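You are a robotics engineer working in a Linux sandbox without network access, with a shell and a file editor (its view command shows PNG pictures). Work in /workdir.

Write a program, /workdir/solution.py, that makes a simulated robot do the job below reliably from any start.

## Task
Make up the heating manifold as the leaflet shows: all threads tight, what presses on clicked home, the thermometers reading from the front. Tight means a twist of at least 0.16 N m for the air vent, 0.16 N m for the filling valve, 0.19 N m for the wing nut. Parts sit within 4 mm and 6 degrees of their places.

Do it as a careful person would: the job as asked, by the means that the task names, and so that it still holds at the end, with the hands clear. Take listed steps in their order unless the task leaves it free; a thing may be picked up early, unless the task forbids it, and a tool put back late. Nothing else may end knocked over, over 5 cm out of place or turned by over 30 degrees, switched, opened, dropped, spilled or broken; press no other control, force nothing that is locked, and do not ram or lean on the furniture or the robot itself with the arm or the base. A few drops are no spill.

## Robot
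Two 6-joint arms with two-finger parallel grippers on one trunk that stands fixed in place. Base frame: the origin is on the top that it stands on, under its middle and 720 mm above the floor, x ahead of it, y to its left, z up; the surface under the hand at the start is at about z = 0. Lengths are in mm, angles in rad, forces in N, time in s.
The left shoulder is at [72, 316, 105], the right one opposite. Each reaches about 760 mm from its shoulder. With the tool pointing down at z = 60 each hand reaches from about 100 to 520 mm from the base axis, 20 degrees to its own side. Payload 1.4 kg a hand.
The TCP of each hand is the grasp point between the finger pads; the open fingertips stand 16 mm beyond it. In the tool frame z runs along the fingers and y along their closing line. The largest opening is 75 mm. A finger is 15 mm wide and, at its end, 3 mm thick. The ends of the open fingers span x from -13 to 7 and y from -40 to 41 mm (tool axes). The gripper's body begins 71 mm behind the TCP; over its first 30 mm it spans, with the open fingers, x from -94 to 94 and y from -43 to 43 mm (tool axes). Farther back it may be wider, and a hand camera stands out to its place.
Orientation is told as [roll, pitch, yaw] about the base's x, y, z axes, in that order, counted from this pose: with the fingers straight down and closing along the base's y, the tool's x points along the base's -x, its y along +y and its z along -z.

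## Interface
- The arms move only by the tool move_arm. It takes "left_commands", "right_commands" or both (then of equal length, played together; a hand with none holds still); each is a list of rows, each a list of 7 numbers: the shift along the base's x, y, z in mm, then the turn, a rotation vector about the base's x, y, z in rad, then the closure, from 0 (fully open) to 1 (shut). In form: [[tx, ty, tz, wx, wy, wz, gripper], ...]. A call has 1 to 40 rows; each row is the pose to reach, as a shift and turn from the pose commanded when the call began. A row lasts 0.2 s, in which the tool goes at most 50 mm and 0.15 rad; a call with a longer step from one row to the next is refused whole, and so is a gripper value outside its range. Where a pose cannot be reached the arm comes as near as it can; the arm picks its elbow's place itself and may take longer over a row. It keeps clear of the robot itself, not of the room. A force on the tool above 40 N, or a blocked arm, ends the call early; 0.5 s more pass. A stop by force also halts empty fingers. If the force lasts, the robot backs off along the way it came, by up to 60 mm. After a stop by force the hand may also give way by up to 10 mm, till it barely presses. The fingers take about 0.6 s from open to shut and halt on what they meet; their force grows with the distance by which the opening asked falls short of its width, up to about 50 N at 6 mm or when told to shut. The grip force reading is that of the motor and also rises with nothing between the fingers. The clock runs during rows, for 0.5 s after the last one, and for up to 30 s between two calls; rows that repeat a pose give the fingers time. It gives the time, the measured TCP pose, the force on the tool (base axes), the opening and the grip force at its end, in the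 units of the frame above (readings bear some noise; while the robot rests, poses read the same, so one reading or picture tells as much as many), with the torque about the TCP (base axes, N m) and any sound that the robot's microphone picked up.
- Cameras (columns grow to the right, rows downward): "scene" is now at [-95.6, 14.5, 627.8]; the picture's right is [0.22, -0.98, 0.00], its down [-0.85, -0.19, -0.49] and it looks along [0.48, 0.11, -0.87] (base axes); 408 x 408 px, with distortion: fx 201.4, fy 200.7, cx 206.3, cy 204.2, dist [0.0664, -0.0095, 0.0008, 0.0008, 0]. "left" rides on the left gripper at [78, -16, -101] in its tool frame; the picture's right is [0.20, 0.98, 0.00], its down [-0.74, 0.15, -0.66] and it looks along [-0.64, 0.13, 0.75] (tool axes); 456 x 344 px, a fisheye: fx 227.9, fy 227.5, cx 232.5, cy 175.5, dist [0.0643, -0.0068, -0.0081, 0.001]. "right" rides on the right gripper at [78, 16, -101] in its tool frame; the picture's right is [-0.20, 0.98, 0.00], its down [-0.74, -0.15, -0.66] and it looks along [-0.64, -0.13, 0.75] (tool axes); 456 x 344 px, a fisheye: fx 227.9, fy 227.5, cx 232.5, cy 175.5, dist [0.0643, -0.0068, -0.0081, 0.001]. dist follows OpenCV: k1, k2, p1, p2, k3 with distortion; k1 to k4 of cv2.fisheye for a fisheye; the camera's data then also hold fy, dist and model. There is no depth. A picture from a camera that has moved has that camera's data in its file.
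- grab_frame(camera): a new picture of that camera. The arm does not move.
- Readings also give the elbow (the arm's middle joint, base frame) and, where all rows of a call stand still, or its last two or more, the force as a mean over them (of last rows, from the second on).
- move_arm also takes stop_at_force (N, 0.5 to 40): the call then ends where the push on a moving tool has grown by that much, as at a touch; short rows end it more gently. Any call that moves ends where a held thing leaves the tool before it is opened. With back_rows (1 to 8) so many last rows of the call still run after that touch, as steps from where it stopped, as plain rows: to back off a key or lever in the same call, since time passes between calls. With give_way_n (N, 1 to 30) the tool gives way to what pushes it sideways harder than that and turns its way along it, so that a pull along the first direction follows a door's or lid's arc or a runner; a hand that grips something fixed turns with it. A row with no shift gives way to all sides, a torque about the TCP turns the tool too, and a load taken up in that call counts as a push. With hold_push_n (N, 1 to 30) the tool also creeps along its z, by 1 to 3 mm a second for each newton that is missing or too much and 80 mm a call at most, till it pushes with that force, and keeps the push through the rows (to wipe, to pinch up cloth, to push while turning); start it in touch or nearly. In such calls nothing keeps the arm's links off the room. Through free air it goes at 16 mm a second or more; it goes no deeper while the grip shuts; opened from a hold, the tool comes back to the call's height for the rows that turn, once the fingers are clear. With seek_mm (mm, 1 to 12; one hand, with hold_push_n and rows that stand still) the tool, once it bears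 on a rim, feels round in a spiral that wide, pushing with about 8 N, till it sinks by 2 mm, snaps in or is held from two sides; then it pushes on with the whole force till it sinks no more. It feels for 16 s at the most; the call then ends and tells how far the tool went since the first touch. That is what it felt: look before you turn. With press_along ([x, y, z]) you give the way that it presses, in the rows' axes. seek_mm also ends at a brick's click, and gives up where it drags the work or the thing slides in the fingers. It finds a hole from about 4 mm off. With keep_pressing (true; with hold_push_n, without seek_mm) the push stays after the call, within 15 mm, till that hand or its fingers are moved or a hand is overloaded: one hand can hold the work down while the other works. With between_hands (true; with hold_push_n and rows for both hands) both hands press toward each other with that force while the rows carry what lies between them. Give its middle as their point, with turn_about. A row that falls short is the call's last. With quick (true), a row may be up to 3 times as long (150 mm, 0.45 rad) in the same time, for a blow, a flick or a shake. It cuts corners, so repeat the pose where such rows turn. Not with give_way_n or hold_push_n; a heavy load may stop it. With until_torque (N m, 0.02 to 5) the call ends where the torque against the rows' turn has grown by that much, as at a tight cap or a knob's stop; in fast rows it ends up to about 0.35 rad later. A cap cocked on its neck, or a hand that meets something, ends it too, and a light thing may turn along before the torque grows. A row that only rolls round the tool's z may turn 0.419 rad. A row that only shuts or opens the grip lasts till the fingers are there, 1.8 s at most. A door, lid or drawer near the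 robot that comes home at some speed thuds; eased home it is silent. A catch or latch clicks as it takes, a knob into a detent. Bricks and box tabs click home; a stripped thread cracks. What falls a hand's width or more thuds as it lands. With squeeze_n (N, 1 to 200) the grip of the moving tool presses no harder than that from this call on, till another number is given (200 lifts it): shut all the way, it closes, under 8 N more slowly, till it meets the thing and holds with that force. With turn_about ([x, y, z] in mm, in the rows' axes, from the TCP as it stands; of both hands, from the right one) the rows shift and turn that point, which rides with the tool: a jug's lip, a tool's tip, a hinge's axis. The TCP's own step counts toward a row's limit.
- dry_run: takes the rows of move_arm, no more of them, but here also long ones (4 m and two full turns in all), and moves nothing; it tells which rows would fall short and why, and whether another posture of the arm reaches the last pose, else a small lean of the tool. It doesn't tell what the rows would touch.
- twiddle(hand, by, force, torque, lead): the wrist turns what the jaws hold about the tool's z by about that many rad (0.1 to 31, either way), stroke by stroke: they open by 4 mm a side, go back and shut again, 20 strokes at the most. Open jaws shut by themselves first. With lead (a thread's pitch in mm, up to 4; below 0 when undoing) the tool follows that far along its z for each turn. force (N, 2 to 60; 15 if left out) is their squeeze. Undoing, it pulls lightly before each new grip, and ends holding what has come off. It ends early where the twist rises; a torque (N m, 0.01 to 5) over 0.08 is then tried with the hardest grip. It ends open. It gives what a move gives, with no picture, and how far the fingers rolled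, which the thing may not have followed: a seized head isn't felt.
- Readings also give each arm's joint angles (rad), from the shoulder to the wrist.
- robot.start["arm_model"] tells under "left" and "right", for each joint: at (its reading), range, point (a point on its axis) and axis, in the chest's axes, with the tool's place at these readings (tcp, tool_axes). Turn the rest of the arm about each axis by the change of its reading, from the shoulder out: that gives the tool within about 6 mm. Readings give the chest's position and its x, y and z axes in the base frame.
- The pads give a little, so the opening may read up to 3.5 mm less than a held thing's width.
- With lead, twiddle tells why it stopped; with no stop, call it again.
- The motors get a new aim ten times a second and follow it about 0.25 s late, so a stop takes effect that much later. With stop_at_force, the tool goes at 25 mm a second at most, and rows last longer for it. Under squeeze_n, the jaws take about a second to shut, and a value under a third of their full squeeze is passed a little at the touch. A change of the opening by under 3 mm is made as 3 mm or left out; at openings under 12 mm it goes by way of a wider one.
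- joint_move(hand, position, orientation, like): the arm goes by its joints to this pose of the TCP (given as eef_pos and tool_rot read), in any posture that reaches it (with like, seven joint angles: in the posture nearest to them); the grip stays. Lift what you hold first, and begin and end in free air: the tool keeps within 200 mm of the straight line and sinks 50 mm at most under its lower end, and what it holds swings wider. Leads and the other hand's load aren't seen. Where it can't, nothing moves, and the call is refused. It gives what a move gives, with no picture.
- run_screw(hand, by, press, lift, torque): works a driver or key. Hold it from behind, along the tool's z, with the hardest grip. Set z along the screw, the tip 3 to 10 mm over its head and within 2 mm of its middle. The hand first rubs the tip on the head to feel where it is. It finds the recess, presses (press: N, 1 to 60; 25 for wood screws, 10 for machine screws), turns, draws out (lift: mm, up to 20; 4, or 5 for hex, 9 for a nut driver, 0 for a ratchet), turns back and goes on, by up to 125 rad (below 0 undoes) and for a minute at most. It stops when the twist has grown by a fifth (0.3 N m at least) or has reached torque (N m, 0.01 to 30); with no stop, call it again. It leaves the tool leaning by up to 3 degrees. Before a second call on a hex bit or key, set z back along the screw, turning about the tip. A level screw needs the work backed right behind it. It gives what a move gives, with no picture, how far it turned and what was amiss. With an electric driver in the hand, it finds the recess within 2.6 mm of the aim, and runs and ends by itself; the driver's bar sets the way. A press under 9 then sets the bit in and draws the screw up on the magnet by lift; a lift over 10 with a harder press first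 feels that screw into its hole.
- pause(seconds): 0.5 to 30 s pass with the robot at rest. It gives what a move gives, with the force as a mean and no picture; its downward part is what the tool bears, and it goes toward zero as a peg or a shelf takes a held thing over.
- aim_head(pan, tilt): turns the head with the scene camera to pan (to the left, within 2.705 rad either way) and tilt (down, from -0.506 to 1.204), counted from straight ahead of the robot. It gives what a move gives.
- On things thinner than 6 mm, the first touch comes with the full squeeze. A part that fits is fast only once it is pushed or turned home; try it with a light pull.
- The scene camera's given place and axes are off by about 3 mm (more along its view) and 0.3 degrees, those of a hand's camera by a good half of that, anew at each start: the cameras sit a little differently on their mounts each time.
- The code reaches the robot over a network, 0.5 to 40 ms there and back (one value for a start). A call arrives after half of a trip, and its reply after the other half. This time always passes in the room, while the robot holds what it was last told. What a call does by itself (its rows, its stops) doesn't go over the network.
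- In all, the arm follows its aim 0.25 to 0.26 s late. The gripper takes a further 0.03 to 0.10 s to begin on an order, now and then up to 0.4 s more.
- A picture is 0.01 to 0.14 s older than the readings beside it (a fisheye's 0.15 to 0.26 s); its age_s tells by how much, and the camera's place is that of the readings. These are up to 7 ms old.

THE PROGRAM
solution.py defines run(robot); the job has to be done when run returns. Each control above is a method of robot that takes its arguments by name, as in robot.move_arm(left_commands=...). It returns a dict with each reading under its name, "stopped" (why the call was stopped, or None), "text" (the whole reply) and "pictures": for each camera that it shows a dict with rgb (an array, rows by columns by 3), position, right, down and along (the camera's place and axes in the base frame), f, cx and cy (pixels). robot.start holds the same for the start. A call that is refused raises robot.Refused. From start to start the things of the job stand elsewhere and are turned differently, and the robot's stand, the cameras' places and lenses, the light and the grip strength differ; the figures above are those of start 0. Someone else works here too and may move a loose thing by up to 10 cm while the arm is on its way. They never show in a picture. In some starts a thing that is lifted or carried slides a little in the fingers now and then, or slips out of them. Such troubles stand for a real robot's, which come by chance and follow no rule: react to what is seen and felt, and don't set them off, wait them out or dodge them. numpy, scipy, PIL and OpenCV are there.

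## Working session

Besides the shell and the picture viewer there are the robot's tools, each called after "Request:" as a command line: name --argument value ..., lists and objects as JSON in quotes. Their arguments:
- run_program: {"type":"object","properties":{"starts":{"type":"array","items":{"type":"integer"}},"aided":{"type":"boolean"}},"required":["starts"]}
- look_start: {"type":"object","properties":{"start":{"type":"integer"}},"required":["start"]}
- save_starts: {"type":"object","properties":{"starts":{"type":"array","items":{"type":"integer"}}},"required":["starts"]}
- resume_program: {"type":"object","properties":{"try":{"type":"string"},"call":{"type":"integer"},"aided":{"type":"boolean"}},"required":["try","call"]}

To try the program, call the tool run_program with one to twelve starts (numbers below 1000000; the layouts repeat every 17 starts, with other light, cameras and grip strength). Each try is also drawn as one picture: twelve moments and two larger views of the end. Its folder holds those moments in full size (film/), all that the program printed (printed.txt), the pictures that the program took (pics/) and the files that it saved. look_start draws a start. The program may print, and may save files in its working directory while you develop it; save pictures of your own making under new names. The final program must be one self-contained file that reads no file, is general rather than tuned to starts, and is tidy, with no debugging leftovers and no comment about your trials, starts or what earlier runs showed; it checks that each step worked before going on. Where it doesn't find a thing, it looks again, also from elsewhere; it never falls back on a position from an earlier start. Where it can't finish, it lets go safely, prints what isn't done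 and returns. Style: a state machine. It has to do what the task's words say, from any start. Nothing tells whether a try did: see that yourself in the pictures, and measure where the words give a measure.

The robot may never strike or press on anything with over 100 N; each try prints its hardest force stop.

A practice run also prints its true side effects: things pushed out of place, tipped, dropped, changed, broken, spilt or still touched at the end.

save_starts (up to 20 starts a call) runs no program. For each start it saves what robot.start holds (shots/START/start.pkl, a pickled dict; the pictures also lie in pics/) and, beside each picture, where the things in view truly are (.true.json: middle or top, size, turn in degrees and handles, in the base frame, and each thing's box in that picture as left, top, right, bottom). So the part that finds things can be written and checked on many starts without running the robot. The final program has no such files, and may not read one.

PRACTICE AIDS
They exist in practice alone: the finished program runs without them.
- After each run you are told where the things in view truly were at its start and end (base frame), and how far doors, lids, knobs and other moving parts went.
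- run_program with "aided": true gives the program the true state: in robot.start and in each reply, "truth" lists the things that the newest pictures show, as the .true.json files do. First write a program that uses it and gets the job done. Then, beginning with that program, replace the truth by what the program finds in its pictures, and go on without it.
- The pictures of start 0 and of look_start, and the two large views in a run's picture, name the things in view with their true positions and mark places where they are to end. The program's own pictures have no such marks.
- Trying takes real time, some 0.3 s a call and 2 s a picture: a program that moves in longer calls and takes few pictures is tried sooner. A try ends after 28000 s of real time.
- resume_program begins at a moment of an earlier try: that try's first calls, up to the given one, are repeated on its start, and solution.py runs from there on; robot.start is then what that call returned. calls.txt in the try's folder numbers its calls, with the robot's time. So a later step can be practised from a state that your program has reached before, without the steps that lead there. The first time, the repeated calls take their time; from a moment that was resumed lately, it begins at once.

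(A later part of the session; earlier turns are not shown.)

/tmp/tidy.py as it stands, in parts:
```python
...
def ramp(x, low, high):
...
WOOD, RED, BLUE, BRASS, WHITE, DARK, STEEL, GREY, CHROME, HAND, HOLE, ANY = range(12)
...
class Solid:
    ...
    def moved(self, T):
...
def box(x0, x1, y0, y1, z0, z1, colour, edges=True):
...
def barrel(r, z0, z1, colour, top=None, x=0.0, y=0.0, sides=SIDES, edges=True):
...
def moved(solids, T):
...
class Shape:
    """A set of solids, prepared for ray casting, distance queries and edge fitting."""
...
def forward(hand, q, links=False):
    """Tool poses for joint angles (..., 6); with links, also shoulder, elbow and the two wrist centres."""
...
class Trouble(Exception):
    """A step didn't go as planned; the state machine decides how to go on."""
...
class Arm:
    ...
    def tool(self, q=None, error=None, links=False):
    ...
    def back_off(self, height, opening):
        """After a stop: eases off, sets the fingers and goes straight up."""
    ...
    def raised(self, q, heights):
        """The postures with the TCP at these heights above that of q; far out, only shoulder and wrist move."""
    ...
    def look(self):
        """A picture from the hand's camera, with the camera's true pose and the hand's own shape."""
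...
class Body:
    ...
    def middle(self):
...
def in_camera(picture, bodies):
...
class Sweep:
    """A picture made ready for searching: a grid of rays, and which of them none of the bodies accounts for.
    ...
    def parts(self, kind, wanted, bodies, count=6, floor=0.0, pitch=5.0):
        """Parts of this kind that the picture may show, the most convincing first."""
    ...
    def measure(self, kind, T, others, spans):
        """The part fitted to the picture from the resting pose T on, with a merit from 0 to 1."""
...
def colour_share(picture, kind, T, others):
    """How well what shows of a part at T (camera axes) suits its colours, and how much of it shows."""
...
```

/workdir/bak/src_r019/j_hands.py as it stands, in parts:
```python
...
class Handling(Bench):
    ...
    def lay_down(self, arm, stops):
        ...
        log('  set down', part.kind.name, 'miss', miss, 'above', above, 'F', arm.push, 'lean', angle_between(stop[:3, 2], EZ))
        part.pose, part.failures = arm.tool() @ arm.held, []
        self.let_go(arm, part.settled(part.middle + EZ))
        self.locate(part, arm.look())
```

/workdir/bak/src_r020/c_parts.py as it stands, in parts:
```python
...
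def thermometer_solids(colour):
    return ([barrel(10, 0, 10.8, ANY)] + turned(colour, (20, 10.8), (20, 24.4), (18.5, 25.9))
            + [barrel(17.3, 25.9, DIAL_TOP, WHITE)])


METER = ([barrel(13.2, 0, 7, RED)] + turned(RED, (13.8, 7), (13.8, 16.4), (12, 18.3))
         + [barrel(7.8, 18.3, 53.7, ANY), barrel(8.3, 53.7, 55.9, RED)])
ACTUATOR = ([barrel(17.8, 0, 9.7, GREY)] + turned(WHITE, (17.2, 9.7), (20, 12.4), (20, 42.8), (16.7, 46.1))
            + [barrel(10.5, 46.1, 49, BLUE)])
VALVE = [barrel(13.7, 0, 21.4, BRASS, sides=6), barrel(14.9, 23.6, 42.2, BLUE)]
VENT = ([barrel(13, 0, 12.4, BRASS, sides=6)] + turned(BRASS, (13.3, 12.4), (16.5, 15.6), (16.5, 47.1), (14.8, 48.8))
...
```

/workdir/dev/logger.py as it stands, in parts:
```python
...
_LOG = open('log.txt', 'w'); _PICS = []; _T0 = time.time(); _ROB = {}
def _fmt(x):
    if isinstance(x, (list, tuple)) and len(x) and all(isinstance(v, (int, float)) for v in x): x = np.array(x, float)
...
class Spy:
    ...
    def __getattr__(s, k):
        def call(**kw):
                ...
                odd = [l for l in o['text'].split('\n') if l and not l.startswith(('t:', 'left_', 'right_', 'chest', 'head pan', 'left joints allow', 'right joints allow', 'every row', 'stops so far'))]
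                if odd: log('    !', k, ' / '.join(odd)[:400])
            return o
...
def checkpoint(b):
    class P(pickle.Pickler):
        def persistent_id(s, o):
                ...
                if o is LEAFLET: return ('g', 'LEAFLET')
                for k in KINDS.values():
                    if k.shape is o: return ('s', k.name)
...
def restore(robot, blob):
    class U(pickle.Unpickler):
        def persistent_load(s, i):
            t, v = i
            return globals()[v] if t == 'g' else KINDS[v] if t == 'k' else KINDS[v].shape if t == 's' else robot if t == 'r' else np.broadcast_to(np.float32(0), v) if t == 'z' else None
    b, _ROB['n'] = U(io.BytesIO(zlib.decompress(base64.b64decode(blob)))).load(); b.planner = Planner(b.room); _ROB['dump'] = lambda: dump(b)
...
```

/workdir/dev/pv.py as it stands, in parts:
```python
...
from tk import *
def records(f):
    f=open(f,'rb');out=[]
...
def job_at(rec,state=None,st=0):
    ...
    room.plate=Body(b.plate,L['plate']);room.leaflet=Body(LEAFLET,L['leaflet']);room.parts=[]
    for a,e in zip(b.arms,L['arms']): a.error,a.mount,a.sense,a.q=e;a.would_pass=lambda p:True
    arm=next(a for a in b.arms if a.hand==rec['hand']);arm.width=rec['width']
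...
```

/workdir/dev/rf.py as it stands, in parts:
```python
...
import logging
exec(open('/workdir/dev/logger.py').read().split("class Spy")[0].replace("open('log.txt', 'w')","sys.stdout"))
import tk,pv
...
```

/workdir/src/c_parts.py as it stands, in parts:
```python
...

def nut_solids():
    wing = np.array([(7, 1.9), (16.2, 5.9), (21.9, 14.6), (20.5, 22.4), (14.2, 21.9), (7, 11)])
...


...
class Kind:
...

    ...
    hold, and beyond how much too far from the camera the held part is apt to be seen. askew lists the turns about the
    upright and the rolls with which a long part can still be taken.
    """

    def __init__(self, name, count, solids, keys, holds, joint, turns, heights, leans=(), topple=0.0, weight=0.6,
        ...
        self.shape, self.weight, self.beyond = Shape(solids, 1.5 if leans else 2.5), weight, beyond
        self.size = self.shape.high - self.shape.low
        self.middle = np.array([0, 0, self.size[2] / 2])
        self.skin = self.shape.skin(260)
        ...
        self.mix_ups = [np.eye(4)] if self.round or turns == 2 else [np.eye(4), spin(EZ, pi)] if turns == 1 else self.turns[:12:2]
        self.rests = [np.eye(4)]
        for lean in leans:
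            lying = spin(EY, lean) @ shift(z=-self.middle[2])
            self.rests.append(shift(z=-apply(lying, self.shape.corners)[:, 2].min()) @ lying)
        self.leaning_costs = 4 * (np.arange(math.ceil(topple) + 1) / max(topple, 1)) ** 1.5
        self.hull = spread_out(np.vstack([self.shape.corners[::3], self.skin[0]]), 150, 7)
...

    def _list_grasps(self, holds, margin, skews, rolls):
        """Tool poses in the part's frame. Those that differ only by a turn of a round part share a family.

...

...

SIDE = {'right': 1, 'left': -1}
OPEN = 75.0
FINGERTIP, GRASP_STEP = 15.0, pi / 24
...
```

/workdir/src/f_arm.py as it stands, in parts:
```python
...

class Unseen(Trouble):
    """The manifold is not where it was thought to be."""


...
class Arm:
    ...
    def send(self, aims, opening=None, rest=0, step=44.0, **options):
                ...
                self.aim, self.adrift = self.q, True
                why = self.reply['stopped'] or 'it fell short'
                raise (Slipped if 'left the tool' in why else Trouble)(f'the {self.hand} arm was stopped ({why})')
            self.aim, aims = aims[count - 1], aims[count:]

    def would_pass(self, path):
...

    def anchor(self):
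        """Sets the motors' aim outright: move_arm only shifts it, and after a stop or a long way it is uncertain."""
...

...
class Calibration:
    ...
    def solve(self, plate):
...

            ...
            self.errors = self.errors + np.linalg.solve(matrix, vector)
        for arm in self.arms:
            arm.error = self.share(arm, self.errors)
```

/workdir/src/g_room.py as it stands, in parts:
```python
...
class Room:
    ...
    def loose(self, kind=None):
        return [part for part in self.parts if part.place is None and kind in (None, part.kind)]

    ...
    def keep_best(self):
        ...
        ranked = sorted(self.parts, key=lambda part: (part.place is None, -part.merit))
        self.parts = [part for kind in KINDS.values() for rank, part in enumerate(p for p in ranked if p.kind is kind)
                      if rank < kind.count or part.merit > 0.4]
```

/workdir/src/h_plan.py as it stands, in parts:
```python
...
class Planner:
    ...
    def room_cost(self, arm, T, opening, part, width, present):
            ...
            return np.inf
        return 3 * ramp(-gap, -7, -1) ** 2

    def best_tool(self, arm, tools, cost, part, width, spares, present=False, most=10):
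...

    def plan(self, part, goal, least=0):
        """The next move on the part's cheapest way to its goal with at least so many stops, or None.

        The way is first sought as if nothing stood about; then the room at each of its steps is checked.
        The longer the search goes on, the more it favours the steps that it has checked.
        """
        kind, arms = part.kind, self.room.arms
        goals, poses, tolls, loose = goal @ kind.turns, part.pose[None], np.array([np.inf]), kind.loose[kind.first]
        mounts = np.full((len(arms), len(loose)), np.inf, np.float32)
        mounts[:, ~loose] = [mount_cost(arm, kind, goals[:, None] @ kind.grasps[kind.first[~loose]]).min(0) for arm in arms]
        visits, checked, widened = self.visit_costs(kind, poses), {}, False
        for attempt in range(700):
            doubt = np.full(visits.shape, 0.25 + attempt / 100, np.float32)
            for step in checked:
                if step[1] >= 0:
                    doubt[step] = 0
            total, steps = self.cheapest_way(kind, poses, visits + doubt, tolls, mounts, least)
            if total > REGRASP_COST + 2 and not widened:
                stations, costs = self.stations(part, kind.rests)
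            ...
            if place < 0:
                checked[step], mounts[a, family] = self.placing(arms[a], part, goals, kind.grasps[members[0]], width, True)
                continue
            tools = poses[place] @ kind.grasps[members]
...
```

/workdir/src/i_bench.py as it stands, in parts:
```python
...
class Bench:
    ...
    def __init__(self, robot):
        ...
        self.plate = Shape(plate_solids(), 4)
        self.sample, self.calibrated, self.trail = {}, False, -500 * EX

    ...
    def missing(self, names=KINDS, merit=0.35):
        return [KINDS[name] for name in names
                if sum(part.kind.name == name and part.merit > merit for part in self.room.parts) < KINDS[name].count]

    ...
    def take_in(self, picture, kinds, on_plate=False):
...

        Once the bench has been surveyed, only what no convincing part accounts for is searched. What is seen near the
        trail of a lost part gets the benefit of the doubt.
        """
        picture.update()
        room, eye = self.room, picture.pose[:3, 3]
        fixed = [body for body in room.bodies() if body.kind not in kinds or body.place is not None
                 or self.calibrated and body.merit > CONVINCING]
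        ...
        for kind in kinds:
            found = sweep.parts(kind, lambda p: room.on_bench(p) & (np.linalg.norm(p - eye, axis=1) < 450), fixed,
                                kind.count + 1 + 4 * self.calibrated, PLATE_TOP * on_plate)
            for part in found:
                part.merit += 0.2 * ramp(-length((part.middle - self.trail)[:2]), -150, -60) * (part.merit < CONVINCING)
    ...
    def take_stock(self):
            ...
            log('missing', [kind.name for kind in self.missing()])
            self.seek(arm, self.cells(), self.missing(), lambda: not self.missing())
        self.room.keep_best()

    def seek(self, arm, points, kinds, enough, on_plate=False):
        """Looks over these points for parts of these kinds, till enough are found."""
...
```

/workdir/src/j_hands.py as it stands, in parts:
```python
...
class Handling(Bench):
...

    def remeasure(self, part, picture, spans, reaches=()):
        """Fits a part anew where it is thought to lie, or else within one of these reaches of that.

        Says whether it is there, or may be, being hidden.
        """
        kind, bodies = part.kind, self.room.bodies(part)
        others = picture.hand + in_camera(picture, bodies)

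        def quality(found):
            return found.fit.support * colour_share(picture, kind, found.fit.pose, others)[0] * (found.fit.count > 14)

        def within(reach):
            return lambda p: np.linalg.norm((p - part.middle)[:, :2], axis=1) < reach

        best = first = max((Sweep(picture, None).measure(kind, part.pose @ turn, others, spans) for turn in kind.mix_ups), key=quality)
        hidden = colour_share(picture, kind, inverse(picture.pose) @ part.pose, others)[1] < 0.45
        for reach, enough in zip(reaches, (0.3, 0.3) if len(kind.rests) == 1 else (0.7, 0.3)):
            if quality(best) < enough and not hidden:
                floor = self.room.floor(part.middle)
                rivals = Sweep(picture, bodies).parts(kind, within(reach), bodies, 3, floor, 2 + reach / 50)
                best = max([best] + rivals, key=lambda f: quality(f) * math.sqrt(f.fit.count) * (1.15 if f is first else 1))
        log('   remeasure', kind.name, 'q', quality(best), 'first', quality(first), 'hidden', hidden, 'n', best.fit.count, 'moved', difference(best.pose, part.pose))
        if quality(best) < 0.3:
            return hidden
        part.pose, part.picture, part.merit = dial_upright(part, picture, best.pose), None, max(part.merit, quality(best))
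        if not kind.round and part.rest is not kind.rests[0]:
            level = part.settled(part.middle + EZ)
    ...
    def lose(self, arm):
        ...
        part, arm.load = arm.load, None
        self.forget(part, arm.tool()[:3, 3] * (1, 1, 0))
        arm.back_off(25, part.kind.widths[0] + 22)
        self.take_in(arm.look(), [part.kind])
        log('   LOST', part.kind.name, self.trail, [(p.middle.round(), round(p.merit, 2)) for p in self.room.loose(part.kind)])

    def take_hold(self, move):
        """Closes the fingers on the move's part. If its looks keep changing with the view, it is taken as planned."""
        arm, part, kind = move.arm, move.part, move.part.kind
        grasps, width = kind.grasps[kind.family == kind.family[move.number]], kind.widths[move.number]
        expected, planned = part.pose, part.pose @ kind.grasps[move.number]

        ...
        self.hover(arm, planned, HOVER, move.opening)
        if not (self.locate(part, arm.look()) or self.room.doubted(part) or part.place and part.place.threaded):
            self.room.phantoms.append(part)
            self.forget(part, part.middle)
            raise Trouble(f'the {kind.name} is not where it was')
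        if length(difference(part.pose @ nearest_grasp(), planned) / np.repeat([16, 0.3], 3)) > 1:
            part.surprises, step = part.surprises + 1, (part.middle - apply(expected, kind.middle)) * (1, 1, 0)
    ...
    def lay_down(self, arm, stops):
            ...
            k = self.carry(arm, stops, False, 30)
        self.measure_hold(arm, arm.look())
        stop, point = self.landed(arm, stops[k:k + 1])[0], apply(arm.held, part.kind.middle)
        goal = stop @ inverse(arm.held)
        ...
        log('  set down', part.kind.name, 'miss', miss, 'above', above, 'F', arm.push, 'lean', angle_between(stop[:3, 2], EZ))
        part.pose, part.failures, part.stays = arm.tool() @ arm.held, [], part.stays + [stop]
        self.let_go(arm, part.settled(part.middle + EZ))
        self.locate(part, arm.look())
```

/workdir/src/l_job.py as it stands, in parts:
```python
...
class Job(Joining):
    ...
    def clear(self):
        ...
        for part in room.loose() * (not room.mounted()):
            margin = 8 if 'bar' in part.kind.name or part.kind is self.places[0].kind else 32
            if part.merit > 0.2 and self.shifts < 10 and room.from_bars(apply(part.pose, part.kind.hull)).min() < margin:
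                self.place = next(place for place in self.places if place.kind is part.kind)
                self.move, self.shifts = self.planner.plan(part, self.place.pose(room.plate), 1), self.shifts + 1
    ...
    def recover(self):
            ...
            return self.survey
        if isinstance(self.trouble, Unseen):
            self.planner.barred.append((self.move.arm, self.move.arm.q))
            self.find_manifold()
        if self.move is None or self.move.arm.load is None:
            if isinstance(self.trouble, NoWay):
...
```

```bash
cd /workdir; cp bak/src_r020/c_parts.py src/c_parts.py; cat > dev/e121.py <<'E'
from ed import *
sub('c_', '''def nut_solids():''','''def open_clamp_solids():
    """The clamp as it shows when it doesn't stand on its legs."""
    return [box(-77, 77, -10, 10, CLAMP_UNDER, CLAMP_TOP, GREY), barrel(4.8, CLAMP_UNDER - 0.05, CLAMP_TOP + 0.05, HOLE)] + [
            box(x - 1, x + 1, -10, 10, 0, CLAMP_UNDER, GREY) for x in (-76, 76)]


def nut_solids():''')
sub('c_', '''            + [barrel(17.3, 25.9, DIAL_TOP, WHITE)])
''','''            + [barrel(17.3, 25.9, DIAL_TOP, WHITE)])


def open_thermometer_solids(colour):
    """The thermometer as it shows when it doesn't stand on its socket."""
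    socket = [barrel(6.3, -0.05, 0, HOLE), barrel(13.3, 0, 1.2, STEEL), barrel(12.8, 1.2, 10.8, colour)]
    return socket + thermometer_solids(colour)[1:]
''')
sub('c_', '''    upright and the rolls with which a long part can still be taken.
    """
''','''    upright and the rolls with which a long part can still be taken. forms are this kind and its fallen ones.
    """
''')
sub('c_', '''        self.size = self.shape.high - self.shape.low
''','''        self.size, self.proper, self.forms = self.shape.high - self.shape.low, self, [self]
''')
sub('c_', '''        self.rests = [np.eye(4)]
        for lean in leans:
            lying = spin(EY, lean) @ shift(z=-self.middle[2])
            self.rests.append(shift(z=-apply(lying, self.shape.corners)[:, 2].min()) @ lying)
''','''        self.rests = [np.eye(4)] + [self.turned_over(spin(EY, lean)) for lean in leans]
''')
sub('c_', '''    def _list_grasps(self''','''    def turned_over(self, turn):
        """The pose in which it touches the bench when it is turned about its middle."""
        T = turn @ shift(*-self.middle)
        return shift(z=-apply(T, self.shape.corners)[:, 2].min()) @ T

    def _list_grasps(self''')
sub('c_', '''SIDE = {'right': 1, 'left': -1}
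''','''class Fallen(Kind):
    """A part of the proper kind that has fallen over by this turn, so that it can't be fitted. z is up as it lies.

    It is set right by tipping it about a level axis, in one or more goes. The first of the angles is that in which it
    then comes to rest, the outcome; it may be let go at any of them. tips are its poses then, as seen from the outcome.
    """

    def __init__(self, proper, how, solids, turn, keys, holds, turns, axis, angles):
        corners = Shape(moved(solids, turn)).corners
        T = shift(*-(corners.min(0) + corners.max(0) * (1, 1, 0)) * (0.5, 0.5, 1)) @ turn
        super().__init__(f'{proper.name} {how}', proper.count, moved(solids, T), keys, holds, 'lay', turns, (0, 0),
                         weight=proper.weight)
        self.proper, self.forms = proper, proper.forms
        self.forms.append(self)
        self.outcome, self.tips = self.turned_over(spin(axis, angles[0])), []
        for angle in angles:
            T = self.turned_over(spin(axis, angle))
            pivot = self.shape.corners[np.argmin(apply(T, self.shape.corners)[:, 2])]
            self.tips.append(inverse(self.outcome) @ shift(*apply(self.outcome - T, pivot)[:2]) @ T)


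SIDE = {'right': 1, 'left': -1}
''')
s=open('src/c_parts.py').read()
s+='''

def add_fallen_forms():
    over, on_side, quarter = spin(EY, pi), spin(EX, pi / 2), (pi / 2, 1.43, 1.3)
    clamp, solids = KINDS['clamp'], open_clamp_solids()
    Fallen(clamp, 'on its back', solids, over, [((0, 0, 6), GREY)], [((x, 0, 5), 0, 20, 4) for x in (-60, 60)], 2,
           EY, (pi, 2.3, 2.15, 2.0, 1.9))
    Fallen(clamp, 'on its side', solids, on_side, [((0, -5.5, 20), GREY)], [((0, -5.5, 15), 0, 6, 7)], 1, EX, (pi / 2, 0.6))
    box_, solids = KINDS['control unit'], unit_solids()
    for how, turn, height, width, holds_turns, angles in (('on its back', over, 33, 44, 2, (pi / 2, 1.45)),
                                                           ('on its side', spin(EY, pi / 2), 44, 33, 1, (pi / 2, 1.45))):
        Fallen(box_, how, solids, turn, [((0, 0, height), WHITE)], [((0, y, height - 12), pi / 2, width, 10) for y in (-35, 35)],
               holds_turns, EX, angles)
    Fallen(box_, 'on end', solids, on_side, [((0, 0, 110), WHITE)], [((0, 0, 90), pi / 2, 44, 10)], 1, EX, (-pi / 2, -1.2, -0.8))
    for name, colour in (('red thermometer', RED), ('blue thermometer', BLUE)):
        gauge, solids = KINDS[name], open_thermometer_solids(colour)
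        Fallen(gauge, 'on its face', solids, over, [((x, 0, 15), colour) for x in (-16, 16)], [((0, 0, 10), None, 40, 6)], 24,
               EY, quarter)
        Fallen(gauge, 'on edge', solids, spin(EY, pi / 2), [((5, 0, 40), colour)], [((5, 0, 21), 0, 40, 8)], 1,
               EY, [-a for a in quarter])
        Fallen(gauge, 'leaning', solids, spin(EY, 1.01), [((-4, 0, 38), colour)], [((4, 0, 21), 0, 40, 8)], 1, EY, (-1.01, -0.8))
    for name, solids, keys, hold in (('actuator', ACTUATOR[:-1] + [barrel(10.5, 46.1, 49, ANY)], [((0, 0, 22), WHITE)], ((0, 0, 24), None, 40, 9)),
                                     ('filling valve', VALVE, [((0, 0, 33), BRASS)], ((0, 0, 13), None, 30, 7))):
        Fallen(KINDS[name], 'upside down', solids, over, keys, [hold], 24, EY, (pi / 2, 1.3, 1.05))


add_fallen_forms()
'''
open('src/c_parts.py','w').write(s)
sub('g_', '''        return [part for part in self.parts if part.place is None and kind in (None, part.kind)]''',
'''        return [part for part in self.parts if part.place is None and kind in (None, part.kind.proper)]''')
sub('g_', '''enumerate(p for p in ranked if p.kind is kind)''','''enumerate(p for p in ranked if p.kind in kind.forms)''')
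sub('h_', '''    def plan(self, part, goal, least=0):
        """The next move on the part's cheapest way to its goal with at least so many stops, or None.
''','''    def plan(self, part, goal, least=0):
        """The next move that takes a part toward its goal with at least so many stops, or that tips a fallen one; or None."""
        kind = part.kind
        if kind is kind.proper:
            return self.first_move(part, goal @ kind.turns, least)
        (poses,), costs = self.stations(part, [kind.outcome])
        poses = poses[np.argsort(costs)[:max(40, len(costs) // 2)], None]
        for tip in kind.tips * (len(poses) > 0):
            goals = (poses @ tip @ kind.turns).reshape(-1, 4, 4)
            move = self.first_move(part, goals, 0)
            if move is not None:
                move.stops = goals if move.stops is None else move.stops
                return move
        return None

    def first_move(self, part, goals, least):
        """The first move on the part's cheapest way to one of the goals, or None.
''')
sub('h_', '''        goals, poses, tolls, loose = goal @ kind.turns, part.pose[None], np.array([np.inf]), kind.loose[kind.first]
''','''        poses, tolls, loose = part.pose[None], np.array([np.inf]), kind.loose[kind.first]
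''')
sub('h_', '''self.placing(arms[a], part, goals, kind.grasps[members[0]], width, True)''','''self.placing(arms[a], part, goals, kind.grasps[members[0]], width,
                                                                kind is kind.proper)''')
sub('i_', '''self.sample, self.calibrated, self.trail = {}, False, -500 * EX''','''self.sample, self.calibrated, self.surveyed, self.trail = {}, False, False, -500 * EX''')
sub('i_', '''sum(part.kind.name == name and''','''sum(part.kind.proper.name == name and''')
sub('i_', '''        Once the bench has been surveyed, only what no convincing part accounts for is searched. What is seen near the
        trail of a lost part gets the benefit of the doubt.
''','''        Once the arms are calibrated, only what no convincing part accounts for is searched. A part that is lost after the
        survey may have fallen over, and what is seen near its trail gets the benefit of the doubt.
''')
sub('i_', '''if body.kind not in kinds or body.place is not None''','''if not any(body.kind in kind.forms for kind in kinds) or body.place is not None''')
sub('i_', '''            found = sweep.parts(kind, lambda p: room.on_bench(p) & (np.linalg.norm(p - eye, axis=1) < 450), fixed,
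                                kind.count + 1 + 4 * self.calibrated, PLATE_TOP * on_plate)
''','''            found = [part for form in (kind.forms if self.surveyed else [kind])
                     for part in sweep.parts(form, lambda p: room.on_bench(p) & (np.linalg.norm(p - eye, axis=1) < 450), fixed,
                                             kind.count + 1 + 4 * self.calibrated, PLATE_TOP * on_plate)]
''')
sub('i_', '''            self.seek(arm, self.cells(), self.missing(), lambda: not self.missing())
        self.room.keep_best()
''','''            self.seek(arm, self.cells(), self.missing(), lambda: not self.missing())
        self.room.keep_best()
        self.surveyed = True
''')
between('j_','    def remeasure(','        if quality(best) < 0.3:','''    def remeasure(self, part, picture, spans, reaches=()):
        """Fits a part anew where it is thought to lie, or else within one of these reaches of that, in any of its forms.

        Says whether it is there, or may be, being hidden.
        """
        kind, bodies = part.kind, self.room.bodies(part)
        others = picture.hand + in_camera(picture, bodies)

        def quality(found):
            return found.fit.support * colour_share(picture, found.kind, found.fit.pose, others)[0] * (found.fit.count > 14)

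        def within(reach):
            return lambda p: np.linalg.norm((p - part.middle)[:, :2], axis=1) < reach

        best = first = max((Sweep(picture, None).measure(kind, part.pose @ turn, others, spans) for turn in kind.mix_ups), key=quality)
        hidden = colour_share(picture, kind, inverse(picture.pose) @ part.pose, others)[1] < 0.45
        for reach, enough in zip(reaches, (0.78 if len(kind.forms) > 1 else 0.7 if len(kind.rests) > 1 else 0.3, 0.3)):
            if quality(best) < enough and not hidden:
                sweep, floor = Sweep(picture, bodies), self.room.floor(part.middle)
                rivals = {form: [best] * (form is best.kind) + sweep.parts(form, within(reach), bodies, 3, floor, 2 + reach / 50)
                          for form in kind.forms}
                best = max((max(some, key=lambda f: quality(f) * math.sqrt(f.fit.count) * (1.15 if f is first else 1))
                            for some in rivals.values() if some), key=lambda f: quality(f) + 0.08 * (f.kind is kind))
                log('   forms', [(form.name, round(max(map(quality, some)), 2)) for form, some in rivals.items() if some])
        log('   remeasure', kind.name, 'q', quality(best), 'first', quality(first), 'hidden', hidden, 'n', best.fit.count, 'moved', difference(best.pose, part.pose))
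''')
sub('j_', '''        part.pose, part.picture, part.merit = dial_upright(part, picture, best.pose), None, max(part.merit, quality(best))
        if not kind.round and part.rest is not kind.rests[0]:''','''        kind = part.kind = best.kind
        part.shape, part.picture, part.merit = kind.shape, None, max(part.merit, quality(best))
        part.pose = dial_upright(part, picture, best.pose)
        if not kind.round and part.rest is not kind.rests[0]:''')
sub('j_', '''        self.forget(part, arm.tool()[:3, 3] * (1, 1, 0))
        arm.back_off(25, part.kind.widths[0] + 22)
        self.take_in(arm.look(), [part.kind])
        log('   LOST', part.kind.name, self.trail, [(p.middle.round(), round(p.merit, 2)) for p in self.room.loose(part.kind)])
''','''        arm.back_off(25, part.kind.widths[0] + 22)
        self.find_again(arm, part, arm.tool()[:3, 3])

    def find_again(self, arm, part, near):
        """Looks how a part has come to lie that has left the fingers near this point."""
        self.forget(part, near * (1, 1, 0))
        self.take_in(arm.look(), [part.kind.proper])
        log('   LOST', part.kind.name, self.trail, [(p.kind.name, p.middle.round(), round(p.merit, 2)) for p in self.room.loose(part.kind.proper)])
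''')
sub('j_', '''        if length(difference(part.pose @ nearest_grasp(), planned)''','''        if part.kind is not kind:
            raise Trouble(f'what was taken for the {kind.name} is the {part.kind.name}')
        if length(difference(part.pose @ nearest_grasp(), planned)''')
sub('j_', '''        self.locate(part, arm.look())
''','''        if part.kind is part.kind.proper:
            self.locate(part, arm.look())
        else:
            self.find_again(arm, part, apply(stop, part.kind.middle))
''')
sub('l_', '''margin = 8 if 'bar' in part.kind.name or part.kind is self.places[0].kind else 32''','''margin = 8 if part.kind.proper.weight > 1 else 32''')
sub('l_', '''if place.kind is part.kind)''','''if place.kind is part.kind.proper)''')
E
PYTHONPATH=dev python3 dev/e121.py; cat dev/ed.py; grep -n "def apply" -A8 src/a_geom.py; cat > dev/t106.py <<'E'
from pv import *
for K in KINDS.values():
    for f in K.forms[1:]:
        print(f.name,'size',f.size.round(1),'low',f.shape.low.round(1),'grasps',len(f.grasps),'firm families',(~f.loose[f.first]).sum(),'usable',np.isfinite(bench_cost(f,np.eye(4))).sum(),
          'tilts',sorted({int(round(np.degrees(angle_between(G[:3,2],-EZ)))) for G,c,l in zip(f.grasps,bench_cost(f,np.eye(4)),f.loose) if c<99 and not l}))
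        for s in f.shape.solids: 
            c=np.vstack([s.low,s.high]); print('    ',s.colour,c.min(0).round(1),c.max(0).round(1), 'top', c[np.argmax(c[:,2])].round(1)) if 'leaning' in f.name and 'red' in f.name or 'side' in f.name or 'edge' in f.name and 'red' in f.name or 'end' in f.name else 0
E
cd dev; python3 t106.py
```

```text
def sub(f,a,b,n=1):
    f=f if '/' in f else next(p for p in __import__('glob').glob('/workdir/src/*.py') if p.split('/')[-1].startswith(f))
    s=open(f).read(); assert s.count(a)>=1,(f,a); assert n!=1 or s.count(a)==1,('twice',f,a); open(f,'w').write(s.replace(a,b))
def between(f,a,b,new):
    """replace from the start of a up to (not including) b"""
    f=f if '/' in f else next(p for p in __import__('glob').glob('/workdir/src/*.py') if p.split('/')[-1].startswith(f))
    s=open(f).read(); i=s.index(a); j=s.index(b,i+1) if b else len(s); open(f,'w').write(s[:i]+new+s[j:])
75:def apply(T, points):
76-    return np.asarray(points, float) @ np.swapaxes(T[..., :3, :3], -1, -2) + (
77-        T[:3, 3] if T.ndim == 2 else T[..., None, :3, 3])
78-
79-
80-def nudged(T, step):
81-    """T shifted by step[:3] and turned about its own origin by step[3:], both in the outer axes."""
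82-    return pose(T[:3, 3] + step[:3], rotation(step[3:]) @ T[:3, :3])
83-
control unit on its back size [ 44. 110.  33.] low [-22. -55.   0.] grasps 211 firm families 68 usable 154 tilts [0, 7, 15, 23, 30, 37, 45, 53]
control unit on its side size [ 33. 110.  44.] low [-16.5 -55.    0. ] grasps 225 firm families 68 usable 203 tilts [0, 7, 15, 23, 30, 37, 45, 53]
     4 [-16.5 -55.    0. ] [15.1 55.  44. ] top [-16.5  53.   44. ]
     4 [ 14.5 -55.    0. ] [16.2 55.  44. ] top [14.5 53.  44. ]
     5 [ 16.2 -40.   14. ] [16.5 40.  30. ] top [ 16.2 -40.   30. ]
control unit on end size [ 44.  33. 110.] low [-22.  -16.5   0. ] grasps 214 firm families 34 usable 214 tilts [0, 7, 15, 23, 30, 37, 45, 53, 60]
     4 [-22.  -15.1   0. ] [ 22.   16.5 110. ] top [ 20.   16.5 110. ]
     4 [-22.  -16.2   0. ] [ 22.  -14.5 110. ] top [ 20.  -14.5 110. ]
     5 [ -8.  -16.5  15. ] [  8.  -16.2  95. ] top [  8.  -16.2  95. ]
clamp on its back size [154.   20.   17.1] low [-77. -10.   0.] grasps 160 firm families 66 usable 58 tilts [0, 7, 15, 23, 30, 37]
clamp on its side size [154.  17.  20.] low [-77.   -8.5   0. ] grasps 178 firm families 30 usable 158 tilts [0, 7, 15, 23, 30, 37, 45]
     7 [-77.   -8.5   0. ] [77.  -2.5 20. ] top [77.  -2.5 20. ]
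     10 [-4.8 -8.5  5.2] [ 4.8 -2.4 14.8] top [ 0.  -2.4 14.8]
     7 [-77.   -2.5   0. ] [-75.    8.5  20. ] top [-75.    8.5  20. ]
     7 [75.  -2.5  0. ] [77.   8.5 20. ] top [77.   8.5 20. ]
actuator upside down size [40.2 40.2 49. ] low [-20.1 -20.1   0. ] grasps 408 firm families 17 usable 336 tilts [0, 7, 8, 15, 22, 23, 30, 37, 45, 52, 53]
     7 [-17.9 -17.9  39.3] [17.9 17.9 49. ] top [-17.9   0.   49. ]
     4 [-20.1 -20.1  36.6] [20.1 20.1 39.3] top [ 8.6 15.  39.3]
     4 [-20.1 -20.1   6.2] [20.1 20.1 36.6] top [-5.2 19.4 36.6]
     4 [-20.1 -20.1   2.9] [20.1 20.1  6.2] top [-20.1   0.    6.2]
     11 [-10.6 -10.6   0. ] [10.6 10.6  2.9] top [-10.6   0.    2.9]
red thermometer on its face size [40.2 40.2 26.2] low [-20.1 -20.1   0. ] grasps 408 firm families 17 usable 288 tilts [0, 7, 8, 15, 22, 23, 30, 37, 45]
red thermometer on edge size [26.2 40.2 40.2] low [-13.1 -20.1   0. ] grasps 214 firm families 34 usable 174 tilts [0, 7, 15, 23, 30, 37, 45, 53]
     10 [-13.1  -6.3  13.8] [-13.    6.3  26.4] top [-13.1   0.   26.4]
     6 [-13.  -13.4   6.7] [-11.8  13.4  33.5] top [-13.    0.   33.5]
     1 [-11.8 -12.9   7.2] [-2.2 12.9 33. ] top [-11.8   0.   33. ]
     1 [ -2.2 -20.1   0. ] [11.4 20.1 40.2] top [-2.2  0.  40.2]
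     1 [ 11.4 -20.1   0. ] [12.9 20.1 40.2] top [11.4  0.  40.2]
     4 [ 12.9 -17.4   2.7] [13.1 17.4 37.5] top [12.9  0.  37.5]
red thermometer leaning size [38.9 40.2 41.3] low [-19.5 -20.1   0. ] grasps 214 firm families 34 usable 174 tilts [0, 7, 15, 23, 30, 37, 45, 53]
     10 [-15.8  -6.3   5.9] [-9.   6.3 16.7] top [-15.7   0.   16.7]
     6 [-19.5 -13.4   0. ] [-4.2 13.4 23.3] top [-18.4   0.   23.3]
     1 [-18.2 -12.9   1.1] [ 3.6 12.9 28. ] top [-10.1   0.   28. ]
     1 [-13.9 -20.1   0. ] [19.  20.1 41.3] top [-2.4  0.  41.3]
     1 [ -2.4 -20.1   7.3] [19.5 20.1 41.3] top [-2.4  0.  41.3]
     4 [  0.3 -17.4  10.4] [19.  17.4 39.9] top [ 0.5  0.  39.9]
blue thermometer on its face size [40.2 40.2 26.2] low [-20.1 -20.1   0. ] grasps 408 firm families 17 usable 288 tilts [0, 7, 8, 15, 22, 23, 30, 37, 45]
blue thermometer on edge size [26.2 40.2 40.2] low [-13.1 -20.1   0. ] grasps 214 firm families 34 usable 174 tilts [0, 7, 15, 23, 30, 37, 45, 53]
blue thermometer leaning size [38.9 40.2 41.3] low [-19.5 -20.1   0. ] grasps 214 firm families 34 usable 174 tilts [0, 7, 15, 23, 30, 37, 45, 53]
filling valve upside down size [29.9 29.9 42.2] low [-15. -15.   0.] grasps 408 firm families 17 usable 288 tilts [0, 7, 8, 15, 22, 23, 30, 37, 45]
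     3 [-13.7 -11.9  20.8] [13.7 11.9 42.2] top [-13.7   0.   42.2]
     2 [-15. -15.   0.] [15.  15.  18.6] top [15.   0.  18.6]
```

```bash
cd /workdir; sed -i 's/\[((-4, 0, 38), colour)\], \[((4, 0, 21), 0, 40, 8)\]/[((-8, 0, 37.6), colour)], [((3, 0, 21), 0, 40, 8)]/' src/c_parts.py; cat dev/t103.py; grep -n "138\|NO PLAN\|no clear\|dry_run" runs/020_start62/log.txt | cut -c1-330 | head -40
```

```text
from pv import *
import glob,re
s0=pickle.load(open('/workdir/shots/0/start.pkl','rb'));b=Job(type('R',(),dict(start=s0,Refused=KeyError)))
for d in sorted(glob.glob('/workdir/runs/0[12][0-9]_start*')):
    r,st=map(int,re.findall(r'\d+',d))
    if r<17: continue
    try: C=calls(r,st)
    except Exception: continue
    last=None
    for n,k,kw,o in C:
        if k=='move_arm' and "robot's body" in o['text']:
            hand=[h for h in SIDE if h+'_commands' in kw][0];arm=next(a for a in b.arms if a.hand==hand)
            q=np.delete(o[hand+'_joint angles'],2)
            if last is not None and np.abs(q-last).max()<0.1: continue
            last=q
            T,c=forward(hand,q[None],True);balls=hand_balls(hand,round(o[hand+'_width']));pts=apply(T,balls[:,:3]);g=(b.room.robot_gap(arm,pts,c)-balls[:,3])[0]
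            print(r,st,n,hand,q.round(2),'tcp',T[0,:3,3].round(),'gap %.1f'%g.min(),balls[g.argmin()].round(),'wrist',(c[0,2:]-arm_base(hand)).round().tolist(),'other',np.delete(o[('left' if hand=='right' else 'right')+'_joint angles'],2).round(1))
112: 688 431     ! dry_run right hand would fall short: row 28, 29 (row 28: the arm would meet the robot's body; short by 9.0 mm and 0.052 rad; another posture of the arm reaches the last pose)
113: 688 432     ! dry_run right hand would fall short: row 27, 28 (row 27: the arm would meet the robot's body; short by 19.0 mm and 0.0 rad; another posture of the arm reaches the last pose)
114: 688 433     ! dry_run right hand would fall short: row 30, 31 (row 30: the arm would meet the robot's body; short by 7.0 mm and 0.035 rad; another posture of the arm reaches the last pose)
115: 688 434     ! dry_run right hand would fall short: row 28, 29 (row 28: the arm would meet the robot's body; short by 15.0 mm and 0.0 rad; another posture of the arm reaches the last pose)
116: 688 435     ! dry_run right hand would fall short: row 32, 33 (row 32: the arm would meet the robot's body; short by 3.0 mm and 0.017 rad; another posture of the arm reaches the last pose)
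117: 688 436     ! dry_run right hand would fall short: row 28, 29 (row 28: the arm would meet the robot's body; short by 6.0 mm and 0.0 rad; another posture of the arm reaches the last pose)
118: 688 437     ! dry_run right hand would fall short: row 34, 35 (row 34: the arm would meet the robot's body; short by 5.0 mm and 0.035 rad; another posture of the arm reaches the last pose)
175: 800 506    hold red bar sup 0.794 first 0.794 n 221 moved [-0.006 0.138 -0.175 -0.003 0.001 0.001] w 35.9
214: 860 546    remeasure clamp q 0.875 first 0.875 hidden False n 138 moved [-1.2 -2.5 -0.2|-0.001 -0.002 -0.008]
495:1743 1138    hold wing nut sup 0.815 first 0.815 n 78.6 moved [0.8 -1.0 -1.1|-0.003 0.015 0.016] w 17.7
496:1743 1138    manifold sup 0.725 n 514 off [-1.3 1.4 -0.9|-0.003 -0.011 0.002]
497:1743 1138    SEEN [0.7 -0.7 3.4|0.024 0.015 -2.394] h 3.98 view -1.51
498:1743 1138    turned 15 above 3.98 tight False
593:2089 1381   lowered [0.2 0.6 8.2|0.014 -0.012 -0.033] F 3.76
594:2089 1382    hold flow meter sup 0.83 first 0.83 n 34.2 moved [0.096 -0.049 -0.142 -0.001 0.003 0] w 26.9
595:2089 1382    manifold sup 0.766 n 493 off [-1.5 0.8 -1.3|-0.001 -0.001 0.003]
596:2089 1382    base sup 0.691 n 103 off [-0.2 -0.2 -0.3|-0.001 -0.002 -0.002]
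597:2089 1382    SEEN [0.8 1.6 9.4|0.017 -0.009 -0.032] h 10.7 view 1.36
598:2091 1383      scrub 0 at [-0.609 -0.686 -0.321] short 0 drag 1.2 F 4.97
599:2092 1384      scrub 1 at [-1.13 -3.17 -0.279] short 0.353 drag 1.2 F 6.1
600:2094 1385      scrub 2 at [-0.066 -0.209 -0.261] short 1.88 drag 1.26 F 6.2
601:2096 1386      scrub 3 at [-3.28 -0.411 -0.377] short 0.218 drag 1.58 F 3.7
602:2098 1387      scrub 4 at [1.26 -2.03 -0.264] short -0.061 drag 1.62 F 5.6
603:2099 1388      scrub 5 at [-1.25 1.37 -0.394] short 1.18 drag 1.61 F 6.8
604:2101 1389      scrub 6 at [0.228 -3.35 -0.445] short -1.38 drag 1.81 F 6.4
882:2517 1650     ! dry_run right hand would fall short: row 20 (row 20: the arm would meet the robot's body; short by 33.0 mm and 0.0 rad; no clear posture reaches the last pose from here)
883:2517 1651     ! dry_run right hand would fall short: row 21 (row 21: the arm would meet the robot's body; short by 32.0 mm and 0.0 rad; no clear posture reaches the last pose from here)
884:2517 1652     ! dry_run right hand would fall short: row 21 (row 21: the arm would meet the robot's body; short by 32.0 mm and 0.0 rad; no clear posture reaches the last pose from here)
885:2517 1653     ! dry_run right hand would fall short: row 20 (row 20: the arm would meet the robot's body; short by 32.0 mm and 0.0 rad; no clear posture reaches the last pose from here)
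886:2517 1654     ! dry_run right hand would fall short: row 22 (row 22: the arm would meet the robot's body; short by 33.0 mm and 0.0 rad; no clear posture reaches the last pose from here)
887:2517 1655     ! dry_run right hand would fall short: row 21 (row 21: the arm would meet the robot's body; short by 32.0 mm and 0.0 rad; no clear posture reaches the last pose from here)
888:2517 1656     ! dry_run right hand would fall short: row 23 (row 23: the arm would meet the robot's body; short by 32.0 mm and 0.0 rad; no clear posture reaches the last pose from here)
889:2517 1656 TROUBLE the right arm has no clear way
895:2554 1659     ! dry_run left hand would fall short: row 21 (row 21: the arm would meet the robot's body; short by 13.0 mm and 0.017 rad; no clear posture reaches the last pose from here; it does with the tool turned by [-0.157, 0.105, -0.175] rad about the base axes)
896:2554 1660     ! dry_run left hand would fall short: row 22 (row 22: the arm would meet the robot's body; short by 11.0 mm and 0.017 rad; no clear posture reaches the last pose from here; it does with the tool turned by [-0.157, 0.105, -0.175] rad about the base axes)
897:2554 1661     ! dry_run left hand would fall short: row 21 (row 21: the arm would meet the robot's body; short by 13.0 mm and 0.017 rad; no clear posture reaches the last pose from here; it does with the tool turned by [-0.157, 0.105, -0.175] rad about the base axes)
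898:2554 1662     ! dry_run left hand would fall short: row 22 (row 22: the arm would meet the robot's body; short by 11.0 mm and 0.017 rad; no clear posture reaches the last pose from here; it does with the tool turned by [-0.157, 0.105, -0.175] rad about the base axes)
899:2554 1663     ! dry_run left hand would fall short: row 21 (row 21: the arm would meet the robot's body; short by 13.0 mm and 0.017 rad; no clear posture reaches the last pose from here; it does with the tool turned by [-0.157, 0.105, -0.175] rad about the base axes)
900:2554 1664     ! dry_run left hand would fall short: row 22 (row 22: the arm would meet the robot's body; short by 11.0 mm and 0.017 rad; no clear posture reaches the last pose from here; it does with the tool turned by [-0.157, 0.105, -0.175] rad about the base axes)
901:2554 1665     ! dry_run left hand would fall short: row 21 (row 21: the arm would meet the robot's body; short by 13.0 mm and 0.017 rad; no clear posture reaches the last pose from here; it does with the tool turned by [-0.157, 0.105, -0.175] rad about the base axes)
```

```bash
cd /workdir; cat > dev/e122.py <<'E'
from ed import *
sub('f_', '''class Unseen(Trouble):''','''class Barred(Trouble):
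    """The robot's own guard has kept the arm from going on."""


class Unseen(Trouble):''')
sub('f_', '''                why = self.reply['stopped'] or 'it fell short'
                raise (Slipped if 'left the tool' in why else Trouble)(f'the {self.hand} arm was stopped ({why})')
''','''                why = self.reply['stopped'] or 'it fell short'
                sort = Slipped if 'left the tool' in why else Barred if 'short' in self.reply['text'] else Trouble
                raise sort(f'the {self.hand} arm was stopped ({why})')
''')
sub('f_', '''    def anchor(self):''','''    def would_reach(self, q, opening):
        """Whether the robot's own guard allows this posture at all."""
        row = [*map(float, difference(forward(self.hand, q), forward(self.hand, self.aim))), 1 - opening / OPEN]
        try:
            return 'no clear posture' not in self.robot.dry_run(**{self.hand + '_commands': [row]})['text']
        except self.robot.Refused:
            return True

    def anchor(self):''')
sub('h_', '''        return 3 * ramp(-gap, -7, -1) ** 2
''','''        (T,), centres = arm.tool(q[:1], links=True)
        balls = hand_balls(arm.hand, round(opening))
        cramped = (self.room.robot_gap(arm, apply(T, balls[None, :, :3]), centres) - balls[:, 3]).min() < 55
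        deeper = arm.raised(q[0], [-4])[0]
        return 3 * ramp(-gap, -7, -1) ** 2 + 12 * (cramped and not arm.would_reach(deeper, opening))
''')
sub('l_', '''        if isinstance(self.trouble, Unseen):
            self.planner.barred.append((self.move.arm, self.move.arm.q))
            self.find_manifold()
''','''        if isinstance(self.trouble, Unseen):
            self.find_manifold()
''')
sub('l_', '''        for arm in self.arms:
            part, place, empty =''','''        if isinstance(self.trouble, (Barred, Unseen)) and self.move is not None:
            self.planner.barred.append((self.move.arm, self.move.arm.q))
        for arm in self.arms:
            part, place, empty =''')
sub('j_', '''        self.measure_hold(arm, arm.look())
        stop, point =''','''        part.stays.append(stops[k])
        self.measure_hold(arm, arm.look())
        stop, point =''')
sub('j_', '''        part.pose, part.failures, part.stays = arm.tool() @ arm.held, [], part.stays + [stop]
''','''        part.pose, part.failures = arm.tool() @ arm.held, []
''')
sub('dev/pv.py', "a.would_pass=lambda p:True", "a.would_pass=lambda p:True;a.would_reach=lambda q,o:ASKED.append(q) is None", 2)
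sub('dev/pv.py', "def records(f):", "ASKED=[];FORMS={f.name:f for k in KINDS.values() for f in k.forms}\ndef records(f):")
sub('dev/pv.py', "KINDS[", "FORMS[", 2)
sub('dev/logger.py', "KINDS[v]", "FORMS[v]", 2)
sub('dev/logger.py', "for k in KINDS.values():", "for k in FORMS.values():")
sub('dev/logger.py', "def _fmt(x):", "FORMS = {f.name: f for k in KINDS.values() for f in k.forms}\ndef _fmt(x):")
sub('dev/logger.py', "                if odd: log(", "                if odd and not (k == 'dry_run' and len(list(kw.values())[0]) == 1): log(")
E
PYTHONPATH=dev python3 dev/e122.py; grep -h "! move_arm" runs/020_start*/log.txt | cut -c16-120 | sed 's/[0-9.]\+/N/g' | sort | uniq -c | sort -rn | head -12
cat > dev/t107.py <<'E'
from pv import *
import re,collections
res=collections.defaultdict(list)
for st in map(int,sys.argv[1:]):
    L=open(rundir(20,st)+'/log.txt').read().split('\n');P={p['n']:p for p in pics(20,st)}
    for i,l in enumerate(L):
        if 'STATE pick' not in l: continue
        m=re.search(r'PLAN (.*?) \[(.*?)\]|CLEAR (.*?) \[(.*?)\]',L[i-1])
        if not m: continue
        label=m[1] or m[3];mid=np.array((m[2] or m[4]).split(),float);n0=int(l[4:9])
        name=next(k for k in KINDS if k in label)
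        if len(KINDS[name].forms)==1: continue
        n=min([k for k in P if k>n0],default=None)
        if n is None or P[n]['load']: continue
        b,arm,pic=job_at(P[n],st=st);part=min([p for p in b.room.parts if p.kind.name==name],key=lambda p:length(p.middle-mid),default=None)
        if part is None or part.place: continue
        out=[];import pv,tk;tk.log=lambda *a:out.append(a);t=time.time()
        b.remeasure(part,pic,WIDE_SPANS,(35,140));f=[a[1] for a in out if 'forms' in a[0]]
        res[name].append(part.kind.name!=name)
        if f: print(st,n,name,'->',part.kind.name if part.kind.name!=name else '-',[(a.replace(name,''),float(q)) for a,q in f[0]],round(time.time()-t,1),flush=True)
print({k:(len(v),sum(v)) for k,v in res.items()})
E
cd dev; python3 t107.py 52 53 54 56 57 60 > ../v/o1.txt 2>&1 & python3 t107.py 61 62 63 64 65 66 > ../v/o2.txt 2>&1; wait; cat ../v/o1.txt ../v/o2.txt
```

```text
    114  move_arm heard: snap
     21  move_arm left hand out of reach, approached as far as the arm can: row N (row N: the arm would meet the 
     12 move_arm heard: snap
      6 move_arm stopped in row N (right hand): the held thing left the tool; the commanded pose is now the measu
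      5  move_arm stopped in row N (right hand): the held thing left the tool; the commanded pose is now the meas
      2  move_arm stopped in row N (left hand): the held thing left the tool; the commanded pose is now the measu
      1 move_arm stopped in row N (left hand): the force on the tool passed its limit at N N (the readings are f
      1 move_arm right hand out of reach, approached as far as the arm can: row N (row N: the arm would meet the 
      1 move_arm heard: thud / stopped in row N (right hand): the held thing left the tool; the commanded pose is
      1  move_arm stopped in row N (right hand): the held thing left the tool; the commanded pose is now the mea
      1  move_arm right hand out of reach, approached as far as the arm can: row N (row N: the arm would meet the
      1  move_arm right hand out of reach, approached as far as the arm can: row N (row N: the arm would meet t
52 209 control unit -> - [('', 0.0)] 1.0
52 1740 filling valve -> - [('', 0.7)] 0.2
52 1761 filling valve -> - [('', 0.7)] 0.2
53 516 clamp -> clamp on its back [('', 0.68), (' on its back', 0.9)] 0.8
53 555 clamp -> - [('', 0.72), (' on its back', 0.77)] 0.8
53 1532 actuator -> - [('', 0.72)] 0.3
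53 1568 actuator -> - [('', 0.76)] 0.3
53 1600 actuator -> - [('', 0.32)] 0.1
53 1623 actuator -> - [('', 0.66)] 0.3
53 1659 actuator -> - [('', 0.16)] 0.3
53 1773 actuator -> - [('', 0.21)] 0.3
53 1795 actuator -> - [('', 0.55)] 0.3
53 1892 filling valve -> - [('', 0.62)] 0.3
54 1488 actuator -> - [('', 0.6)] 0.2
54 1509 actuator -> - [('', 0.78), (' upside down', 0.32)] 0.3
54 1535 actuator -> - [('', 0.71)] 0.2
54 1659 filling valve -> - [('', 0.52)] 0.2
54 1683 filling valve -> - [('', 0.6)] 0.2
56 465 clamp -> - [('', 0.55), (' on its back', 0.63), (' on its side', 0.36)] 1.0
56 1788 filling valve -> - [('', 0.62)] 0.3
56 1809 filling valve -> - [('', 0.6)] 0.2
57 1740 actuator -> - [('', 0.76)] 0.2
57 2060 blue thermometer -> blue thermometer on its face [('', 0.18), (' on its face', 0.79)] 0.2
57 2171 blue thermometer -> blue thermometer on its face [('', 0.17), (' on its face', 0.8)] 0.2
57 2241 blue thermometer -> blue thermometer on its face [('', 0.16), (' on its face', 0.87)] 0.2
57 2364 blue thermometer -> blue thermometer on its face [('', 0.15), (' on its face', 0.91)] 0.3
57 2446 blue thermometer -> blue thermometer on its face [('', 0.2), (' on its face', 0.84)] 0.3
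57 2567 blue thermometer -> blue thermometer on its face [('', 0.16), (' on its face', 0.91)] 0.3
57 2643 blue thermometer -> blue thermometer on its face [('', 0.17), (' on its face', 0.87)] 0.3
57 2752 blue thermometer -> blue thermometer on its face [('', 0.16), (' on its face', 0.86)] 0.3
57 2852 filling valve -> - [('', 0.69)] 0.2
57 2876 filling valve -> - [('', 0.82)] 0.2
60 348 filling valve -> - [('', 0.74)] 0.2
60 2035 red thermometer -> red thermometer leaning [('', 0.43), (' leaning', 0.71)] 0.3
60 2168 filling valve -> - [('', 0.75)] 0.3
60 2189 filling valve -> - [('', 0.61)] 0.1
{'clamp': (19, 1), 'control unit': (10, 0), 'actuator': (42, 0), 'red thermometer': (13, 1), 'blue thermometer': (15, 8), 'filling valve': (15, 0)}
61 394 clamp -> clamp on its back [('', 0.0)] 1.1
61 428 clamp -> - [('', 0.75), (' on its back', 0.46)] 0.9
61 1926 filling valve -> - [('', 0.7)] 0.2
61 1949 filling valve -> - [('', 0.58)] 0.2
62 422 control unit -> - [('', 0.5)] 0.1
62 1649 actuator -> - [('', 0.0)] 0.5
62 1816 actuator -> - [('', 0.43)] 0.3
62 2236 red thermometer -> - [('', 0.0)] 0.3
62 2349 filling valve -> - [('', 0.64)] 0.2
63 223 control unit -> - [('', 0.62)] 0.7
63 420 clamp -> - [('', 0.0)] 1.1
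63 1258 actuator -> - [('', 0.29)] 0.1
63 1281 actuator -> - [('', 0.53)] 0.3
63 1316 actuator -> - [('', 0.29)] 0.3
63 1339 actuator -> - [('', 0.45)] 0.2
63 1374 actuator -> - [('', 0.66)] 0.3
63 1417 actuator -> - [('', 0.39)] 0.3
63 1562 actuator -> - [('', 0.24)] 0.2
63 1793 actuator -> - [('', 0.32)] 0.4
63 1814 actuator -> - [('', 0.42)] 0.4
63 1881 blue thermometer -> - [('', 0.79)] 0.2
63 1913 filling valve -> - [('', 0.7)] 0.2
63 1936 filling valve -> - [('', 0.58)] 0.3
63 1976 filling valve -> - [('', 0.6)] 0.2
65 175 filling valve -> - [('', 0.67)] 0.3
65 378 clamp -> - [('', 0.48), (' on its back', 0.51)] 0.8
65 430 clamp -> clamp on its side [('', 0.46), (' on its side', 0.91)] 0.2
65 1809 filling valve -> - [('', 0.67)] 0.2
66 1696 actuator -> - [('', 0.93)] 0.3
66 1833 filling valve -> - [('', 0.63)] 0.1
66 1856 filling valve -> - [('', 0.71)] 0.2
{'control unit': (11, 0), 'red thermometer': (14, 0), 'clamp': (19, 2), 'actuator': (68, 0), 'blue thermometer': (7, 0), 'filling valve': (17, 0)}
```

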